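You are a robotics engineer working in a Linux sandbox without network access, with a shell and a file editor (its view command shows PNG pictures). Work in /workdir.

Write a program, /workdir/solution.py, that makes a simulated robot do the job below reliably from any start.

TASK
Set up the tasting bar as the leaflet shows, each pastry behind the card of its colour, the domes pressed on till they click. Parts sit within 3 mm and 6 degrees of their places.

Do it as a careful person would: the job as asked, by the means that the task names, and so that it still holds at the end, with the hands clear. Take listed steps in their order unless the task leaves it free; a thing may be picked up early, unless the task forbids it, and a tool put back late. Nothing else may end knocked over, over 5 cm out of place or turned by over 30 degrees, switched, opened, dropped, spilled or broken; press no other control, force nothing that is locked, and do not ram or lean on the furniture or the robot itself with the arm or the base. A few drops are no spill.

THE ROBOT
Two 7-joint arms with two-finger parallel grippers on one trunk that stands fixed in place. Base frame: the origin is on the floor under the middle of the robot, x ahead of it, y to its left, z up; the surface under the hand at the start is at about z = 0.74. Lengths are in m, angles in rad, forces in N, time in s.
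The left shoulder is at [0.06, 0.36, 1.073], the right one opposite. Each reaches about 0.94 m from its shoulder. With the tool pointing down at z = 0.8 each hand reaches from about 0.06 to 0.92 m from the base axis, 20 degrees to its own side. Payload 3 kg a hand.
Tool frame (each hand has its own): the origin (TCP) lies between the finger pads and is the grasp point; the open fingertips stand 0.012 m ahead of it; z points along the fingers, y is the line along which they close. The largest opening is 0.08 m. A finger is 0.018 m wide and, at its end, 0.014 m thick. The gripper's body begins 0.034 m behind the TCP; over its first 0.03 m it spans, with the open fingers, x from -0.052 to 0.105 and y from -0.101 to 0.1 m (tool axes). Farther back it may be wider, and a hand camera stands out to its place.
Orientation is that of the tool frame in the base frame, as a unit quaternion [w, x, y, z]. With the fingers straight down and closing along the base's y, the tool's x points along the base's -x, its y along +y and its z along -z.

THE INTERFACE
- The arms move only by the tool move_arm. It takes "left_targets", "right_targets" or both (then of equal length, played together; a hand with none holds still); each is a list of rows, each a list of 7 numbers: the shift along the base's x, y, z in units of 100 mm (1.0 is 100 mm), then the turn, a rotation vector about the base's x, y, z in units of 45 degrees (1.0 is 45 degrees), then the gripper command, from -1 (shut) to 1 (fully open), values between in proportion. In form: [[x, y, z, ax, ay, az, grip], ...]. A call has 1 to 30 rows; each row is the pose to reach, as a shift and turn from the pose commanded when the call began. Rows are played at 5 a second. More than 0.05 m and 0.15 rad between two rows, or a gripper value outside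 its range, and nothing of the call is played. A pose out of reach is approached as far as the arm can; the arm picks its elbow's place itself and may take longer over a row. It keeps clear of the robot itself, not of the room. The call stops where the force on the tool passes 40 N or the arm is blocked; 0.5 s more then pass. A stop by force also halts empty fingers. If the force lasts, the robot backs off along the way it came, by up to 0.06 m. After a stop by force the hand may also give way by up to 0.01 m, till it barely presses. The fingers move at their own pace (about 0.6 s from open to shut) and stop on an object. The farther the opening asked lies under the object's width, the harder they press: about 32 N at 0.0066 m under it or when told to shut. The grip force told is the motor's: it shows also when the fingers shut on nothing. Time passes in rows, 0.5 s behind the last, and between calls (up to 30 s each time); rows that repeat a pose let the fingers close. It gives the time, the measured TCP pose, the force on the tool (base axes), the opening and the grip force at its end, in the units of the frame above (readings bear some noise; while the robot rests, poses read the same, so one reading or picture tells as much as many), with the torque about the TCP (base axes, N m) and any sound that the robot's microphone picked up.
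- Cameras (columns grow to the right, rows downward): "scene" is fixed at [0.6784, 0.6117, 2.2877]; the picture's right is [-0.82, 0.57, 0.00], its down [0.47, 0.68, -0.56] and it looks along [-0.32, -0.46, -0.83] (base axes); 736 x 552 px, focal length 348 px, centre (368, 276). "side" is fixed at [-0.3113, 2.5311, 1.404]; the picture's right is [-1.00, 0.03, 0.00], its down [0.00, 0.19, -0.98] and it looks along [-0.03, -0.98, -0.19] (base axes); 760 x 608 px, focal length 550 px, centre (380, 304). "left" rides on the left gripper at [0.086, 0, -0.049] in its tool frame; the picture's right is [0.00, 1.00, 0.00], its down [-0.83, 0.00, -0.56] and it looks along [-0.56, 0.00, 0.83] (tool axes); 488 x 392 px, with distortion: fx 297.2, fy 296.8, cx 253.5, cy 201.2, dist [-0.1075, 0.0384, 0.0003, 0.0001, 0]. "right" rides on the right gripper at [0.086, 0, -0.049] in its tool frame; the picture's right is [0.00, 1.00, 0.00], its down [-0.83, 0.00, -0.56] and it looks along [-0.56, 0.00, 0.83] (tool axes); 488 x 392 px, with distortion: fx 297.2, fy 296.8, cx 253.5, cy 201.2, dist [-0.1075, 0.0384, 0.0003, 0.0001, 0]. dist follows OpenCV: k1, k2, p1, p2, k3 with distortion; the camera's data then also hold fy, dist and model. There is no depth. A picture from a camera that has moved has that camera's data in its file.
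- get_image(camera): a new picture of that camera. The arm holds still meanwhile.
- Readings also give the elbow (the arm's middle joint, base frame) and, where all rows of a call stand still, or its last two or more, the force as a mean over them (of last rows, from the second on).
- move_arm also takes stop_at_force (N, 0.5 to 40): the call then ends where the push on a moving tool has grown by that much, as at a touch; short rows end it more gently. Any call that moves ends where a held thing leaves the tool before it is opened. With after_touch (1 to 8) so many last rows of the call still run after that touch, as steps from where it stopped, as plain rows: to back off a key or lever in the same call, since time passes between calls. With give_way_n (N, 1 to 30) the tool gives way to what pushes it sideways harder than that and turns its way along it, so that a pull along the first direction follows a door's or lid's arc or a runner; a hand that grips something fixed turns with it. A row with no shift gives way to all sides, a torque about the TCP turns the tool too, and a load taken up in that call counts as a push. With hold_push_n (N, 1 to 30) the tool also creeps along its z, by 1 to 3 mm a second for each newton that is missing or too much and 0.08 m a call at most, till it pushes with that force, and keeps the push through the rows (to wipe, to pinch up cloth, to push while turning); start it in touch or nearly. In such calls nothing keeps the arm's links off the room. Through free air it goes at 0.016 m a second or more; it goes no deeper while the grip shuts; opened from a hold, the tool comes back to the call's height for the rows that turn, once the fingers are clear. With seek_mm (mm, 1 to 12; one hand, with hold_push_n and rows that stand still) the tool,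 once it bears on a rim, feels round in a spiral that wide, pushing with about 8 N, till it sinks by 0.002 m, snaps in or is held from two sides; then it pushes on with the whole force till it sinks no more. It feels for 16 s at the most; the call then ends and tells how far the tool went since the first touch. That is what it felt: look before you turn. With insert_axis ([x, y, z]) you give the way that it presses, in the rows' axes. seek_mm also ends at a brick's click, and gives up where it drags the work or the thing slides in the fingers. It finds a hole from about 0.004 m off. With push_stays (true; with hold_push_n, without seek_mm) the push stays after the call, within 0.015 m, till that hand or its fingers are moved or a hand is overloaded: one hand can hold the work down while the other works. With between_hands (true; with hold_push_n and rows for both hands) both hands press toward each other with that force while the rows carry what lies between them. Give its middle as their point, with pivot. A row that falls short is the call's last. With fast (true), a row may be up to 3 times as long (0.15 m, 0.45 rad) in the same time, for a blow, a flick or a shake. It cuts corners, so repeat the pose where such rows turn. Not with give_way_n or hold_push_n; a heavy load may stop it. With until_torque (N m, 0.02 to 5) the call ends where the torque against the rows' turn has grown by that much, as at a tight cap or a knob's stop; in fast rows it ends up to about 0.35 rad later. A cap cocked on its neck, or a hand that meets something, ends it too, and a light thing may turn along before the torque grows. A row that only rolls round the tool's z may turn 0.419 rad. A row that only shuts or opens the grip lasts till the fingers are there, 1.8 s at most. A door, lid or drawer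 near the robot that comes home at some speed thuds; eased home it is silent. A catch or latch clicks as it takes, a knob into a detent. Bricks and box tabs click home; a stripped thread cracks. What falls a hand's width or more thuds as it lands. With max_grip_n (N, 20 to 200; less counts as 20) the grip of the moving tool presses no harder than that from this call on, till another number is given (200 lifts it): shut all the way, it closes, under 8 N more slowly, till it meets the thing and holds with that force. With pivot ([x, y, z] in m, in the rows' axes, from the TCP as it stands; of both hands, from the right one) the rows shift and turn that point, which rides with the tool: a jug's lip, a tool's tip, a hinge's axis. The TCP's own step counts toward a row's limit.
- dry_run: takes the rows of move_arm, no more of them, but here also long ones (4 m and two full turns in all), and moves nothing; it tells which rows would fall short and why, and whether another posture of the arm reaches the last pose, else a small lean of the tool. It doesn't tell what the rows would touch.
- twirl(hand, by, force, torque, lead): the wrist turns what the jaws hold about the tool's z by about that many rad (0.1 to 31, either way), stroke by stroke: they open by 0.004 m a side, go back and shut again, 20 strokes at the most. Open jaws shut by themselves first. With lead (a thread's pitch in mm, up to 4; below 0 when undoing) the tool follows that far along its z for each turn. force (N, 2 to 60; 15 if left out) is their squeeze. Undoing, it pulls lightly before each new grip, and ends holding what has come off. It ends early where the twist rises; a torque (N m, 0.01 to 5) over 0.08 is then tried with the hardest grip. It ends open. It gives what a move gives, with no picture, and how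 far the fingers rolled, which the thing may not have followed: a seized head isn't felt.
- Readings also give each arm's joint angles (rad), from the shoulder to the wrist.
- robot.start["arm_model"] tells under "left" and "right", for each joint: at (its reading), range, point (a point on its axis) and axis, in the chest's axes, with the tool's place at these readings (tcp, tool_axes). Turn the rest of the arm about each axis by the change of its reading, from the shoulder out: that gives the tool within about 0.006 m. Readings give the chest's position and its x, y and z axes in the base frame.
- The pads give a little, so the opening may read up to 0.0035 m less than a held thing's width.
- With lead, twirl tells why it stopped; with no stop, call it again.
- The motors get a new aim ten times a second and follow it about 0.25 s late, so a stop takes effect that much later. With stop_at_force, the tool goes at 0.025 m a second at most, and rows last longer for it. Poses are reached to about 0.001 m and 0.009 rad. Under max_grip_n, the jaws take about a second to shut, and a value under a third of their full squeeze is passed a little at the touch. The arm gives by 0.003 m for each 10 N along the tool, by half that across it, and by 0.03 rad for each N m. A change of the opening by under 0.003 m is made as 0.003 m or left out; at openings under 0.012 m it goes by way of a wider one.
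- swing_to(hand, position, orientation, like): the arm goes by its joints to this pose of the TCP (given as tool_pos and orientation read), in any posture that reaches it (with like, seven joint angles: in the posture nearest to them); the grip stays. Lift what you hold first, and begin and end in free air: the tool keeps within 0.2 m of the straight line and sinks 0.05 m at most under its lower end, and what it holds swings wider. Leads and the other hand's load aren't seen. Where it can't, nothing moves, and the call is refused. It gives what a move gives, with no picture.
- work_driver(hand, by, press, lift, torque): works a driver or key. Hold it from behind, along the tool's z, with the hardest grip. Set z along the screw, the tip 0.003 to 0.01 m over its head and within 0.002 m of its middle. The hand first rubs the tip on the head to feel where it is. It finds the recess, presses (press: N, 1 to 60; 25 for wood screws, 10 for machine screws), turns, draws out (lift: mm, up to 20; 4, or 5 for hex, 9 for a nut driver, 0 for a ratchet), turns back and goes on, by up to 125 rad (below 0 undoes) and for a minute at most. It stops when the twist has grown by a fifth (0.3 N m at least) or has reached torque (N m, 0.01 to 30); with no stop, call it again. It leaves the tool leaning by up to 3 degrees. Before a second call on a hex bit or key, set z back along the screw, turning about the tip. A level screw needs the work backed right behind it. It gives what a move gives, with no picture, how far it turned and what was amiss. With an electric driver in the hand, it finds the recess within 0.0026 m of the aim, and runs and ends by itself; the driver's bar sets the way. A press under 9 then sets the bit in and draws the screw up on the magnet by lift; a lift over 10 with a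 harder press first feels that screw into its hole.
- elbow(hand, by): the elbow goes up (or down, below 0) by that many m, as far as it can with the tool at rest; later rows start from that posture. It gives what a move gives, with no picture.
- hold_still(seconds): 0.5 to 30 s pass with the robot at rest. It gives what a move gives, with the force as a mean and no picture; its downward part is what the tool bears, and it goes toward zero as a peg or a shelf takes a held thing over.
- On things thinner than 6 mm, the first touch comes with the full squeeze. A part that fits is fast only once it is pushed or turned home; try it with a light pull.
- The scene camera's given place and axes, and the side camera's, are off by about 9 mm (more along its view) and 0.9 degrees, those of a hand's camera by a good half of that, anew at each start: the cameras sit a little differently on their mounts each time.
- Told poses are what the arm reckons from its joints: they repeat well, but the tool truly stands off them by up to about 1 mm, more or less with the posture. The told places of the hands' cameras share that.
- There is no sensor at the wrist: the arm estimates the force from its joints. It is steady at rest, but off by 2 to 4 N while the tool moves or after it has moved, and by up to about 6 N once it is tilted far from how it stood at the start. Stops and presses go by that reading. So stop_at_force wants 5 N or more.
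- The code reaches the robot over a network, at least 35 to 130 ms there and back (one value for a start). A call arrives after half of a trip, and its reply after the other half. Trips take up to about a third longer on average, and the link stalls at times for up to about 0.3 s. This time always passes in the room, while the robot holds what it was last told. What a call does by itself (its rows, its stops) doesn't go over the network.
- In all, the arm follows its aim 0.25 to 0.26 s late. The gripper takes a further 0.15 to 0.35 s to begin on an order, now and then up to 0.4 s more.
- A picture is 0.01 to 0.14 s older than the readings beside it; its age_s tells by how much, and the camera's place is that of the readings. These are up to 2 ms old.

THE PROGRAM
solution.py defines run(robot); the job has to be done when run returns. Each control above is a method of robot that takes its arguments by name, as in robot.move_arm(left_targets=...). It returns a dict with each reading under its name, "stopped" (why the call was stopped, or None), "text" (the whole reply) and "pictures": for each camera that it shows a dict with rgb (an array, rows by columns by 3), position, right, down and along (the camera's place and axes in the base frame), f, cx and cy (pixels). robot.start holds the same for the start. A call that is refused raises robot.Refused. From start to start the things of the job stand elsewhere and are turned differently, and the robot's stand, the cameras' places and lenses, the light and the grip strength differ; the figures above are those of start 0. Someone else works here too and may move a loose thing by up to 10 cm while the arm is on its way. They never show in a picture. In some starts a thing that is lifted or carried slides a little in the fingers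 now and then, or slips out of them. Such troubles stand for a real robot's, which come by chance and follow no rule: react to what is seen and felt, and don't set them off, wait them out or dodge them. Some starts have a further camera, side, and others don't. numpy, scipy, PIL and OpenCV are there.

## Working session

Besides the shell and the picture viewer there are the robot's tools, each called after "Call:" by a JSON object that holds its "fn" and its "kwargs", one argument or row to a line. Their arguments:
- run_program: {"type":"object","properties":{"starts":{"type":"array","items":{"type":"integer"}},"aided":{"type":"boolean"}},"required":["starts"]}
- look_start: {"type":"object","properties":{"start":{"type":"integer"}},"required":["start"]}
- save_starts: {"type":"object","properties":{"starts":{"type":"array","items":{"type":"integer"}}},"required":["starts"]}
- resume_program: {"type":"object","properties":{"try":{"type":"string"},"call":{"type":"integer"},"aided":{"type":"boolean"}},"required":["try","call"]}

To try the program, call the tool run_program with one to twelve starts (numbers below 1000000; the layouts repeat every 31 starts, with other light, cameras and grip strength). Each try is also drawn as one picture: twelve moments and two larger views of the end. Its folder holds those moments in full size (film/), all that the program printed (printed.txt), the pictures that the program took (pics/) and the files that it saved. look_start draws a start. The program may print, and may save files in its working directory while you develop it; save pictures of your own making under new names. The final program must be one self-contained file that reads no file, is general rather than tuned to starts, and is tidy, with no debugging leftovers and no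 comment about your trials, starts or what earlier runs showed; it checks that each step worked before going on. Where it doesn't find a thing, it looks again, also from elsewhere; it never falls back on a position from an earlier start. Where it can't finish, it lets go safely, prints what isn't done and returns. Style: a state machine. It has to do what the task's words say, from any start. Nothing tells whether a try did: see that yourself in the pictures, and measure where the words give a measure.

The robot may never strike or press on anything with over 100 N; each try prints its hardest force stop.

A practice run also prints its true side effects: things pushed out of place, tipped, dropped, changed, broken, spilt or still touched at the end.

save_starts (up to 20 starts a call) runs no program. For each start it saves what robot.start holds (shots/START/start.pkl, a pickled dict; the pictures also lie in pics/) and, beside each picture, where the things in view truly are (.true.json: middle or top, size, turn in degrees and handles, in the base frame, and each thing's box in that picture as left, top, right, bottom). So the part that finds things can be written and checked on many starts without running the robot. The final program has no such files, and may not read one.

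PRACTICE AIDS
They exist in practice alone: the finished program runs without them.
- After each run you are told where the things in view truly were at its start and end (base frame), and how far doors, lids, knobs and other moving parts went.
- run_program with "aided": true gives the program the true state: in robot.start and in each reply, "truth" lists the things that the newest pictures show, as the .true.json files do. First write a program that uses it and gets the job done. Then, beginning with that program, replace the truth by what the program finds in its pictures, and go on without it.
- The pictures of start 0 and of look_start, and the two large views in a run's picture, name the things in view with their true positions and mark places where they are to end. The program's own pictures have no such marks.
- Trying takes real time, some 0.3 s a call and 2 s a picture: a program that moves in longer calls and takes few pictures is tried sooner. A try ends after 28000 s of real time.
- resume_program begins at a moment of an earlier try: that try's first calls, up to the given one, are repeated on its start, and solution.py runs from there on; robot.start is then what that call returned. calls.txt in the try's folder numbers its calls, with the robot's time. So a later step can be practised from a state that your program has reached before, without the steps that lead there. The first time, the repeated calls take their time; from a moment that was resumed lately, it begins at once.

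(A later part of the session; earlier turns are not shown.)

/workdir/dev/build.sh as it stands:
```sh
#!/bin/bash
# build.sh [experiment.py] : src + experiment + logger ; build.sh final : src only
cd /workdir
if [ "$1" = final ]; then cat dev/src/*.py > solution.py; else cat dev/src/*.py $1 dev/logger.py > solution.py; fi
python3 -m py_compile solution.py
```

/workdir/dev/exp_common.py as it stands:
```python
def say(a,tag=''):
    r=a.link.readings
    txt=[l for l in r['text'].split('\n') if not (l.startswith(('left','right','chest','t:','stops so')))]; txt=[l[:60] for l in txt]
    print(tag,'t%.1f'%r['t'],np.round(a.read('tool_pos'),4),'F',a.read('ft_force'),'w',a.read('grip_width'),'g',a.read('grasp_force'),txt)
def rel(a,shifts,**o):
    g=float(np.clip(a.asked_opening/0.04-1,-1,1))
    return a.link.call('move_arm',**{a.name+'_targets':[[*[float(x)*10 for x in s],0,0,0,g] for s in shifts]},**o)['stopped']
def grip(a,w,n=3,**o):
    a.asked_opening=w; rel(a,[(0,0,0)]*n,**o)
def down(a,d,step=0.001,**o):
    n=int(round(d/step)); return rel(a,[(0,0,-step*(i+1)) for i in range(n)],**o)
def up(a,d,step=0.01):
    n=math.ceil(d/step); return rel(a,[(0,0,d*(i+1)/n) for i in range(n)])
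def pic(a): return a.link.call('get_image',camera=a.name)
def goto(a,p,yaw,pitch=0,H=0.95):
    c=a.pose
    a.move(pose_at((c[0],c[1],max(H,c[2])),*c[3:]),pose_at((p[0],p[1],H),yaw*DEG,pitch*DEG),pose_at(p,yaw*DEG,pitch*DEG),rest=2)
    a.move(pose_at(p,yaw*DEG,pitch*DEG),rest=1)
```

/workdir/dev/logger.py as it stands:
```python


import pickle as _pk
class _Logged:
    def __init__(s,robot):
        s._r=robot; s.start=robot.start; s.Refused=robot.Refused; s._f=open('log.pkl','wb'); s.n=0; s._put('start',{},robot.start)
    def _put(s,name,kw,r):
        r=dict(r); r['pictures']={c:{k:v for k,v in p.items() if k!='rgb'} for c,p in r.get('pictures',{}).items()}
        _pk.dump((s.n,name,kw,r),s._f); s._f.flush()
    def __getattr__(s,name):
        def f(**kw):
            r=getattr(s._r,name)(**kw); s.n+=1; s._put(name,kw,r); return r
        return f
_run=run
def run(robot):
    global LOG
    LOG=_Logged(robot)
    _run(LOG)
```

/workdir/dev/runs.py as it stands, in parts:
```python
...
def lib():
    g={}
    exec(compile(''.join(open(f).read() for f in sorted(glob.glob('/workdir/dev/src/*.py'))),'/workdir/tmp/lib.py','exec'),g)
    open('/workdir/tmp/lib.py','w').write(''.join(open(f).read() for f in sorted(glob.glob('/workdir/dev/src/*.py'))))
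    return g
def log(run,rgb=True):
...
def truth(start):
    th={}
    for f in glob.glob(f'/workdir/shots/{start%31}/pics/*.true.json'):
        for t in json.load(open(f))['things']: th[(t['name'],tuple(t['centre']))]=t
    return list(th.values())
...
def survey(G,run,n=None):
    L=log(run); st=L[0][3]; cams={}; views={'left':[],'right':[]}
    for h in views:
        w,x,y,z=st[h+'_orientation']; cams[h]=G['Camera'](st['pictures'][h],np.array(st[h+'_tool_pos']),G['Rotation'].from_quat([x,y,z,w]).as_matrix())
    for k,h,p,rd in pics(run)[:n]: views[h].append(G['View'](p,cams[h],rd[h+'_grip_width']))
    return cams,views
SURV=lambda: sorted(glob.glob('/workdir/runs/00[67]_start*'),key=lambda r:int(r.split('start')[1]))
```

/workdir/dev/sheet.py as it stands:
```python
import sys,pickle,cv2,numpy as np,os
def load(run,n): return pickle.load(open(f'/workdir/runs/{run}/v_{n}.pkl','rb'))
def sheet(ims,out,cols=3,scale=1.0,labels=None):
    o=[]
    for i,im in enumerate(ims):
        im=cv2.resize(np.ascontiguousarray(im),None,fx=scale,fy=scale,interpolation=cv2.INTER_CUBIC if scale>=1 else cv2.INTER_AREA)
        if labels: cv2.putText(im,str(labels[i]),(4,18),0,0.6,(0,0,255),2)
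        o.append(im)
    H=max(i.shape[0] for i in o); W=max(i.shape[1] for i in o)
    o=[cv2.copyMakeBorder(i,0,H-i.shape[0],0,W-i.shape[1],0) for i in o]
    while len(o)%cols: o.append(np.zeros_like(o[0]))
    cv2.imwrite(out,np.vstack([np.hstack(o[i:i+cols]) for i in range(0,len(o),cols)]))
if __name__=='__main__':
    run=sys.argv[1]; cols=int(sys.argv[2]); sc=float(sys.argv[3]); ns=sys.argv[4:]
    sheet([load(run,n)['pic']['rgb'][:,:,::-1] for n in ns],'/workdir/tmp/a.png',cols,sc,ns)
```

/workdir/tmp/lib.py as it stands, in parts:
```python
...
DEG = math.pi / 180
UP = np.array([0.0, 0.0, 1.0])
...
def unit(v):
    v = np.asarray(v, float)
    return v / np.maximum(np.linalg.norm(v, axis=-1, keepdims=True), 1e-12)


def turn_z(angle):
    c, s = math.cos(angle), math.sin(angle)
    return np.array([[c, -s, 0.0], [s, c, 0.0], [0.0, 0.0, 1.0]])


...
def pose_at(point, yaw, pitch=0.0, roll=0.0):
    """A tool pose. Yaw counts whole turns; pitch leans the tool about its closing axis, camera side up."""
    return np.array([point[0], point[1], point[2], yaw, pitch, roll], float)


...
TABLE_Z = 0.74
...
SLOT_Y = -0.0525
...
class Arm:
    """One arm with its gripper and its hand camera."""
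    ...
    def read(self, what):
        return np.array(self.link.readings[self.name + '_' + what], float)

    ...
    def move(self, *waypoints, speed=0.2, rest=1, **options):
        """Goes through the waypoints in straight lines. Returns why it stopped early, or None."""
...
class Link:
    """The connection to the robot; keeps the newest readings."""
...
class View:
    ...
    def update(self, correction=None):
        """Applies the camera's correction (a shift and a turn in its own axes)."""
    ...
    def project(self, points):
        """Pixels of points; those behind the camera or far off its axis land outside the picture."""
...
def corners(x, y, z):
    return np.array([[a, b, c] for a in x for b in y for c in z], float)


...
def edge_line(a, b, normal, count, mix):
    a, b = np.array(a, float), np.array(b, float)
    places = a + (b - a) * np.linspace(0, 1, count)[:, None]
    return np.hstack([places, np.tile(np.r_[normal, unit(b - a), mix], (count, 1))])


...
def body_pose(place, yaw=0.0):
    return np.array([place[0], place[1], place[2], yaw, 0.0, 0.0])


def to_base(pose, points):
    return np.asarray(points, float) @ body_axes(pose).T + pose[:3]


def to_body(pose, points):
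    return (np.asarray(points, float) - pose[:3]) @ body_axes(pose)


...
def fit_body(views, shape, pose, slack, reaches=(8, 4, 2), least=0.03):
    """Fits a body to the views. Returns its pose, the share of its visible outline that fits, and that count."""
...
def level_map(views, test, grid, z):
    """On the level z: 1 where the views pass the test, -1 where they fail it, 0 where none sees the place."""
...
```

View /workdir/tmp/a.png

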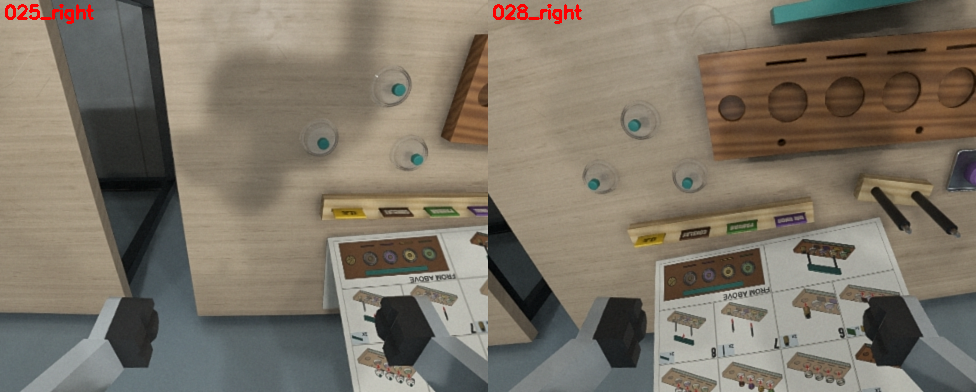

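```bash
cd /workdir && cat > dev/src/22_leaflet.py <<'E'


# ---------------------------------------------------------------- the leaflet on its stand

LEAFLET_HALF, LEAFLET_LENGTH, LEAFLET_LEAN = 0.21, 0.303, 30 * DEG
OFF_WHITE = np.array([0.3, -0.3, -1.0])


def on_leaflet(across, up):
    """Points of the sheet in its own frame: x to the right as it is read, y to the back."""
    return corners(across, up, [0]) @ Rotation.from_euler('x', math.pi / 2 - LEAFLET_LEAN).as_matrix().T + 0.004 * UP


def leaflet_outline(eye):
    a, b, c, d = on_leaflet((-LEAFLET_HALF, LEAFLET_HALF), (0, 0.2))
    return np.vstack([edge_line(a, c, unit(a - b), 60, OFF_WHITE), edge_line(a, b, (-1, 0, 0), 30, OFF_WHITE),
                      edge_line(c, d, (1, 0, 0), 30, OFF_WHITE)])


def find_leaflet(views):
    """The pose of the middle of the leaflet's lower edge, or None if no leaflet faces the robot."""
    across, up = np.linspace(-0.2, 0.2, 9), np.linspace(0.006, 0.12, 4)
    inner = on_leaflet(across, up)
    outer = np.vstack([on_leaflet(across, [-0.012]), on_leaflet((-0.222, 0.222), up)])
    xs, ys = np.arange(0.7, 1.2, 0.008), np.arange(-0.8, 0.8, 0.008)
    grid = np.meshgrid(xs, ys, indexing='ij')
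    maps = {z: level_map(views, is_white, grid, TABLE_Z + z) for z in np.unique(np.r_[inner[:, 2], outer[:, 2]])}

    def evidence(points, yaw):
        return np.mean([np.roll(maps[z], (-round(x / 0.008), -round(y / 0.008)), (0, 1))
                        for (x, y), z in zip((points @ turn_z(yaw).T)[:, :2], points[:, 2])], axis=0)

    yaws = np.arange(-114, -65, 3) * DEG
    scores = np.array([evidence(inner, yaw) - evidence(outer, yaw) for yaw in yaws])
    k, i, j = np.unravel_index(np.argmax(scores), scores.shape)
    if scores[k, i, j] < 0.5:
        return None
    coarse = body_pose((xs[i], ys[j], TABLE_Z), yaws[k])
    return fit_body(views, leaflet_outline, coarse, (0.02, 0.02, 0, 0.1, 0, 0), (12, 6, 3))[0]
E
cat > tmp/q.py <<'E'
import sys,time; sys.path.insert(0,'/workdir/dev')
from runs import *
G=lib(); globals().update(G)
cal=pickle.load(open('/workdir/tmp/cal.pkl','rb')); ims=[]
for run in SURV():
    s=int(run.split('start')[1]); cams,views=survey(G,run)
    for h in views:
        cams[h].correction=cal[s,h][0]
        for v in views[h]: v.update()
    vs=views['left']+views['right']; t0=time.time(); p=find_leaflet(vs)
    if p is None: print(s,None); continue
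    sh=fit_body(vs,leaflet_outline,p,(0.02,0.02,0,.1,0,0),(3,))
    print(s,np.round(p[:2],3),round(p[3]/DEG,1),round(sh[1],2),'%.1fs'%(time.time()-t0),'cards',[np.round(to_body(p,t['centre'])[:2],3).tolist() for t in truth(s) if 'card' in t['name']])
    v=vs[8]; im=np.clip(v.colour[:,:,::-1]*150,0,255).astype(np.uint8)
    for q in v.project(to_base(p,leaflet_outline(0)[:,:3])): cv2.circle(im,tuple(q.round().astype(int).tolist()),1,(0,0,255),-1)
    ims.append(im)
sheet(ims,'tmp/a.png',5,0.55)
E
python3 tmp/q.py
```

```text
0 [ 0.87  -0.174] -90.5 0.94 0.2s cards [[-0.007, -0.066], [0.152, -0.084], [-0.086, -0.057], [0.073, -0.075]]
1 [ 0.834 -0.196] -90.4 0.96 0.2s cards [[-0.059, -0.048], [0.1, -0.039], [-0.139, -0.053], [0.02, -0.044]]
2 [ 0.843 -0.228] -91.9 0.87 0.2s cards [[-0.001, -0.055], [0.159, -0.048], [-0.081, -0.06], [0.079, -0.051]]
3 [ 0.833 -0.307] -86.7 0.94 0.2s cards [[-0.07, -0.049], [0.09, -0.059], [-0.15, -0.045], [0.01, -0.054]]
4 [ 0.826 -0.3  ] -90.8 0.91 0.2s cards [[-0.152, -0.045], [0.008, -0.04], [-0.232, -0.047], [-0.072, -0.043]]
5 [ 0.829 -0.247] -88.1 0.98 0.2s cards [[-0.1, -0.059], [0.06, -0.054], [-0.181, -0.062], [-0.02, -0.056]]
6 [ 0.844 -0.275] -86.5 0.93 0.2s cards [[-0.053, -0.094], [0.107, -0.105], [-0.133, -0.089], [0.027, -0.1]]
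7 [ 0.842 -0.159] -93.6 0.96 0.2s cards [[-0.028, -0.073], [0.131, -0.055], [-0.107, -0.082], [0.052, -0.064]]
8 [ 0.85  -0.317] -95.9 0.87 0.2s cards [[0.004, -0.067], [0.162, -0.048], [-0.075, -0.076], [0.084, -0.057]]
9 [ 0.845 -0.371] -96.0 0.97 0.2s cards [[-0.07, -0.075], [0.088, -0.052], [-0.149, -0.085], [0.009, -0.063]]
10 [ 0.826 -0.252] -92.0 0.82 0.2s cards [[-0.09, -0.107], [0.07, -0.1], [-0.17, -0.111], [-0.01, -0.104]]
11 [1.054 0.405] -97.9 0.15 0.2s cards [[0.677, -0.182], [0.836, -0.16], [0.598, -0.193], [0.756, -0.171]]
12 [1.153 0.346] -89.8 0.52 0.2s cards [[0.454, -0.309], [0.614, -0.309], [0.374, -0.309], [0.534, -0.31]]
13 [1.105 0.445] -89.4 0.33 0.2s cards [[0.831, -0.331], [0.991, -0.34], [0.752, -0.327], [0.911, -0.336]]
```

View /workdir/tmp/a.png

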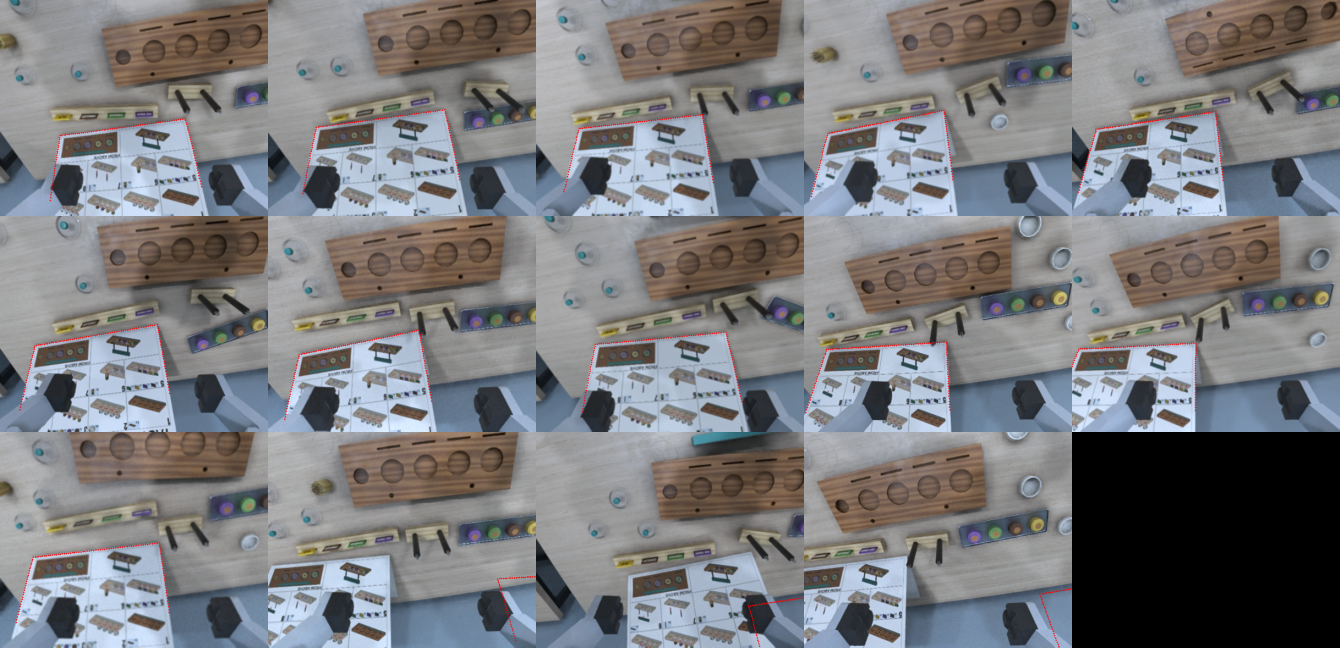

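```bash
cd /workdir && python3 - <<'E'
import re
p='dev/src/22_leaflet.py'; s=open(p).read()
s=s.replace("def on_leaflet(","def is_paper(view):\n    return (view.red < -0.035) & (view.red > -0.17) & (view.yellow < -0.02) & (view.yellow > -0.2) & (view.light > -0.25)\n\n\ndef on_leaflet(").replace("is_white","is_paper")
open(p,'w').write(s)
E
python3 tmp/q.py | cut -c1-110
```

```text
0 [ 0.87  -0.174] -90.5 0.94 0.2s cards [[-0.007, -0.066], [0.152, -0.084], [-0.086, -0.057], [0.073, -0.075]]
1 [ 0.834 -0.196] -90.4 0.96 0.2s cards [[-0.059, -0.048], [0.1, -0.039], [-0.139, -0.053], [0.02, -0.044]]
2 [ 0.843 -0.228] -91.9 0.87 0.2s cards [[-0.001, -0.055], [0.159, -0.048], [-0.081, -0.06], [0.079, -0.051]]
3 [ 0.833 -0.307] -86.7 0.94 0.2s cards [[-0.07, -0.049], [0.09, -0.059], [-0.15, -0.045], [0.01, -0.054]]
4 [ 0.826 -0.3  ] -90.8 0.91 0.2s cards [[-0.152, -0.045], [0.008, -0.04], [-0.232, -0.047], [-0.072, -0.043]]
5 [ 0.829 -0.247] -88.1 0.98 0.2s cards [[-0.1, -0.059], [0.06, -0.054], [-0.181, -0.062], [-0.02, -0.056]]
6 [ 0.844 -0.275] -86.5 0.93 0.2s cards [[-0.053, -0.094], [0.107, -0.105], [-0.133, -0.089], [0.027, -0.1]]
7 [ 0.842 -0.159] -93.6 0.96 0.2s cards [[-0.028, -0.073], [0.131, -0.055], [-0.107, -0.082], [0.052, -0.064]]
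8 [ 0.85  -0.317] -95.9 0.87 0.2s cards [[0.004, -0.067], [0.162, -0.048], [-0.075, -0.076], [0.084, -0.057]]
9 [ 0.845 -0.371] -96.0 0.97 0.2s cards [[-0.07, -0.075], [0.088, -0.052], [-0.149, -0.085], [0.009, -0.063]]
10 [ 0.826 -0.252] -92.0 0.82 0.2s cards [[-0.09, -0.107], [0.07, -0.1], [-0.17, -0.111], [-0.01, -0.104]]
11 [ 0.839 -0.373] -93.8 0.97 0.2s cards [[-0.129, -0.068], [0.031, -0.057], [-0.208, -0.073], [-0.049, -0.063
12 [ 0.902 -0.081] -86.2 0.94 0.2s cards [[0.025, -0.058], [0.184, -0.067], [-0.055, -0.052], [0.104, -0.063]]
13 [ 0.837 -0.423] -91.7 0.94 0.2s cards [[-0.031, -0.055], [0.129, -0.057], [-0.11, -0.054], [0.049, -0.057]]
```

```bash
cd /workdir && python3 -c "
import sys; sys.path.insert(0,'dev')
from runs import *
for t in truth(12): print(t['name'],t['centre'],t['yaw'])
" | grep -v cup; cat > tmp/e1.py <<'E'
def push(a,d,n,f=8):
    return rel(a,[np.array(d)*(i+1)/n for i in range(n)],stop_at_force=f)
def run(robot):
    link=Link(robot); L,R=Arm(link,'left'),Arm(link,'right')
    L.move(pose_at((0.42,0.48,1.12),0,15*DEG))
    a=R; grip(a,0.07)
    # edge grip of the purple card
    goto(a,(0.80,-0.029,0.85),0,-21,H=.9); pic(a)
    a.move(pose_at((0.846,-0.029,0.80),0,-21*DEG),pose_at((0.846,-0.029,0.779),0,-21*DEG),speed=0.05); say(a,'at card'); print(a.read('joint angles')); pic(a)
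    grip(a,0,5,max_grip_n=20); say(a,'held'); pic(a); up(a,0.025,0.004); say(a,'up'); pic(a)
    B=body_pose((0.667,0.075,0.74),-94*DEG); p=to_base(B,(0.011,SLOT_Y,0.07))
    a.move(pose_at((0.80,-0.029,0.84),0,-21*DEG))
    goto(a,p,-4,-21,H=0.85); pic(a); down(a,0.028,stop_at_force=8); say(a,'slot'); pic(a)
    grip(a,0.062); up(a,0.05); pic(a)
    # rack
    grip(a,0.0); goto(a,(0.815,-0.229,0.762),0,-10,H=.86); pic(a); say(a,'by rack')
    push(a,(0.012,0,0),12); say(a,'rack pushed'); pic(a); up(a,0.05)
    # leaflet
    goto(a,(0.87,-0.235,0.815),0,-21,H=.83); pic(a); say(a,'by leaflet')
    goto(a,(0.8,-0.235,0.85),0,-21,H=.83)
    goto(a,(0.8,-0.3,0.95),180,40); a.move(pose_at((0.89,-0.25,0.78),np.pi,40*DEG)); say(a,'by leaflet'); pic(a)
    push(a,(0.028,0,0),28); say(a,'leaflet pushed'); pic(a); a.move(pose_at((0.8,-0.3,0.95),np.pi,40*DEG))
    goto(a,(0.42,-0.48,1.12),0,15)
    a=L; grip(a,0.06)
    goto(a,(PX,PY,0.766),0); pic(a); grip(a,0,5); say(a,'crush'); pic(a); grip(a,0.06); up(a,0.04); pic(a); grip(a,0)
    goto(a,(PX-0.06,PY,0.7545),0,H=.82); pic(a); push(a,(0.028,0,0),28); say(a,'tray pushed'); pic(a); up(a,0.06)
    goto(a,(0.575,0.2,0.765),0,H=.85); pic(a); push(a,(0.028,0,0),28); say(a,'board pushed'); pic(a); up(a,0.06)
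E
python3 - <<'E' >> tmp/e1.py
import sys; sys.path.insert(0,'dev')
from runs import *
t=[t for t in truth(12) if 'brown bak' in t['name']][0]; print('PX,PY=',t['centre'][:2])
E
cat dev/exp_common.py tmp/e1.py > tmp/e.py && dev/build.sh tmp/e.py
```

```text
tasting board [0.667, 0.075, 0.755] -94.0
green bakpia pastry [0.83, 0.346, 0.756] 83.0
green flavour card [0.846, -0.109, 0.768] -90.0
yellow bakpia pastry [0.844, 0.466, 0.756] 83.0
yellow flavour card [0.847, -0.269, 0.768] -90.0
purple bakpia pastry [0.822, 0.287, 0.756] 83.0
purple flavour card [0.846, -0.029, 0.768] -90.0
brown bakpia pastry [0.837, 0.406, 0.756] 83.0
brown flavour card [0.846, -0.189, 0.768] -90.0
sign rod [0.841, 0.18, 0.813] 74.0
sign rod [0.822, 0.112, 0.813] 74.0
tasting sign [0.555, 0.1, 0.762] -90.0
```

```bash
cd /workdir && sed -i 's/pose_at((0.89,-0.25,0.78)/pose_at((0.90,-0.25,0.777)/' tmp/e1.py && cat dev/exp_common.py tmp/e1.py > tmp/e.py && dev/build.sh tmp/e.py
```

```text
(no output)
```

Call:
{"fn": "run_program", "kwargs": {
  "starts": [12]
}}

```text
start 12: the program ran to its end; ended at 117 s after 65 calls; force stops 1, the hardest at 45 N; side effects: taste bakpia4 broken; picture: runs/011_start12/film.png
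truly, at the start (base frame, m): tasting board middle [0.667, 0.075, 0.755], turned -94.0 degrees; sample cup middle [0.592, 0.366, 0.75], turned -141.0 degrees; green bakpia pastry middle [0.83, 0.346, 0.756], turned 83.0 degrees; green flavour card middle [0.846, -0.109, 0.768], turned -90.0 degrees; sample cup middle [0.42, 0.468, 0.75], turned -18.0 degrees; yellow bakpia pastry middle [0.844, 0.466, 0.756], turned 83.0 degrees; yellow flavour card middle [0.847, -0.269, 0.768], turned -90.0 degrees; sample cup middle [0.593, 0.467, 0.75], turned 57.0 degrees; purple bakpia pastry middle [0.822, 0.287, 0.756], turned 83.0 degrees; purple flavour card middle [0.846, -0.029, 0.768], turned -90.0 degrees; sample cup middle [0.693, 0.461, 0.75], turned -97.0 degrees; brown bakpia pastry middle [0.837, 0.406, 0.756], turned 83.0 degrees; brown flavour card middle [0.846, -0.189, 0.768], turned -90.0 degrees; sign rod middle [0.841, 0.18, 0.813], turned 74.0 degrees; sign rod middle [0.822, 0.112, 0.813], turned 74.0 degrees; tasting sign middle [0.555, 0.1, 0.762], turned -90.0 degrees
truly, at the end (base frame, m): tasting board middle [0.669, 0.075, 0.755], turned -94.0 degrees; sample cup middle [0.592, 0.366, 0.75], turned -141.0 degrees; green bakpia pastry middle [0.845, 0.339, 0.756], turned 85.0 degrees; green flavour card middle [0.852, -0.109, 0.768], turned -87.0 degrees; sample cup middle [0.42, 0.468, 0.75], turned -18.0 degrees; yellow bakpia pastry middle [0.863, 0.468, 0.756], turned 79.0 degrees; yellow flavour card middle [0.862, -0.268, 0.768], turned -87.0 degrees; sample cup middle [0.593, 0.467, 0.75], turned 57.0 degrees; purple bakpia pastry middle [0.832, 0.285, 0.756], turned 80.0 degrees; sample cup middle [0.693, 0.461, 0.75], turned -97.0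 degrees; brown bakpia pastry middle [0.852, 0.404, 0.756], turned 81.0 degrees; brown flavour card middle [0.857, -0.188, 0.768], turned -87.0 degrees; sign rod middle [0.841, 0.18, 0.813], turned 74.0 degrees; sign rod middle [0.822, 0.112, 0.813], turned 74.0 degrees; tasting sign middle [0.555, 0.1, 0.762], turned -90.0 degrees; toothpick pot middle [0.48, 0.045, 0.772], turned 114.0 degrees
at card t11.8 [ 0.8454 -0.0284  0.7795] F [-0.6  0.   1.2] w 0.0699 g 0.0 []
[ 0.403  1.354  0.033  0.723 -0.26   0.74   0.567]
held t14.8 [ 0.8454 -0.0285  0.7794] F [-0.7  0.2  1.2] w 0.05 g 17.8 []
up t16.8 [ 0.8457 -0.0287  0.8039] F [-0.1  0.2 -0.4] w 0.05 g 17.7 []
slot t28.5 [0.6142 0.0678 0.7874] F [1.  1.1 3. ] w 0.05 g 17.1 ['stopped in row 27 (right hand): the force on the tool change']
by rack t40.1 [ 0.8155 -0.2293  0.7618] F [0.1 0.4 0.1] w 0.0 g 2.7 []
rack pushed t43.2 [ 0.8274 -0.2286  0.7622] F [-0.9 -0.4  0.3] w 0.0 g 2.5 []
by leaflet t47.8 [ 0.8699 -0.2349  0.815 ] F [ 0.   0.7 -0.9] w 0.0 g 2.5 []
by leaflet t62.1 [ 0.8998 -0.2509  0.7774] F [-2.1 -0.1  0.2] w 0.0 g 2.7 []
leaflet pushed t68.4 [ 0.9274 -0.2501  0.7802] F [-5.6  0.1  4.6] w 0.0 g 1.8 []
crush t89.1 [0.837  0.4064 0.7673] F [0.3 0.  1.4] w 0.0194 g 26.2 []
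tray pushed t103.6 [0.8046 0.4061 0.7549] F [-0.3  0.9 -0.7] w 0.0 g 22.9 []
board pushed t115.6 [0.5945 0.2009 0.7644] F [1.1 0.4 0.4] w 0.0 g 23.0 ['stopped in row 23 (left hand): the force on the tool changed']
```

```bash
cd /workdir; python3 dev/runs.py 011_start12 6 0.48
```

```text
(no output)
```

View /workdir/tmp/a.png

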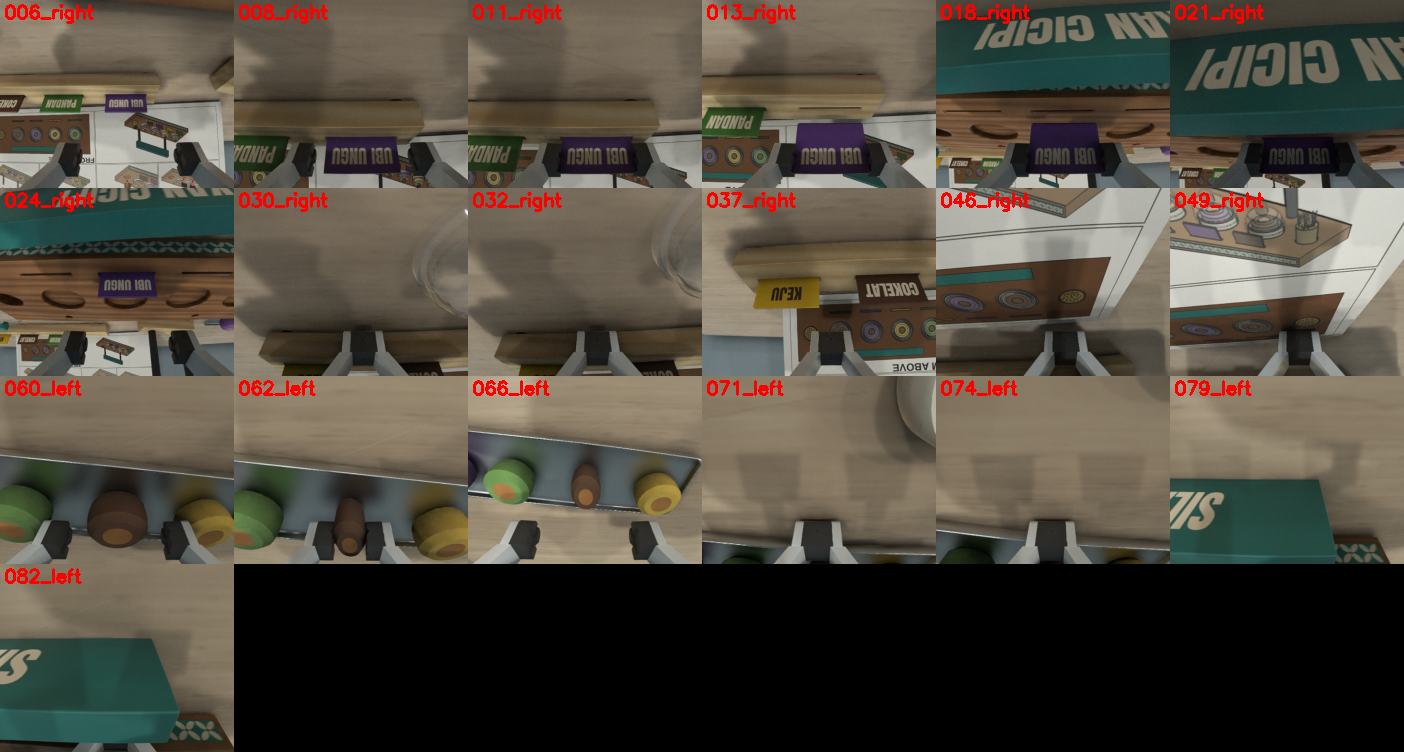

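```bash
cd /workdir
python3 - <<'E'
import sys; sys.path.insert(0,'dev')
from runs import *
L=log('011_start12',False); seen=False
for i,(n,name,kw,r) in enumerate(L):
    if 'right_tool_pos' in r and r['stopped']:
        for n,name,kw,r in L[i-1:i+2]:
            if 'right_tool_pos' not in r: continue
            h='right' if 'right_targets' in kw else 'left'; rows=kw[h+'_targets']
            print(n,r['t'],len(rows),np.round(rows[-1],2),r[h+'_tool_pos'],r[h+'_ft_force'],r[h+'_grip_width'],r[h+'_grasp_force'],(r['stopped'] or '')[:90])
        print()
E
```

```text
16 28.5 28 [ 0.    0.   -0.28  0.    0.    0.   -1.  ] [0.6142, 0.0678, 0.7874] [1.0, 1.1, 3.0] 0.05 17.1 stopped in row 27 (right hand): the force on the tool changed by as much as was asked; the

44 81.3 3 [0.  0.  0.  0.  0.  0.  0.5] [0.4197, 0.4804, 1.1199] [0.1, 1.2, -1.3] 0.0599 0.1 
45 86.1 22 [ 4.17 -0.74 -3.54 -0.   -0.33 -0.    0.5 ] [0.8384, 0.4058, 0.778] [2.0, 0.3, -0.8] 0.0599 0.0 stopped in row 21 (left hand): the force on the tool passed its limit at 45 N (the reading
46 87.0 2 [-0.01  0.   -0.12 -0.   -0.    0.01  0.5 ] [0.8378, 0.405, 0.7726] [-2.2, -1.1, 8.1] 0.0597 0.0 

63 115.6 28 [ 0.28  0.    0.    0.    0.    0.   -1.  ] [0.5945, 0.2009, 0.7644] [1.1, 0.4, 0.4] 0.0 23.0 stopped in row 23 (left hand): the force on the tool changed by as much as was asked; the 
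```

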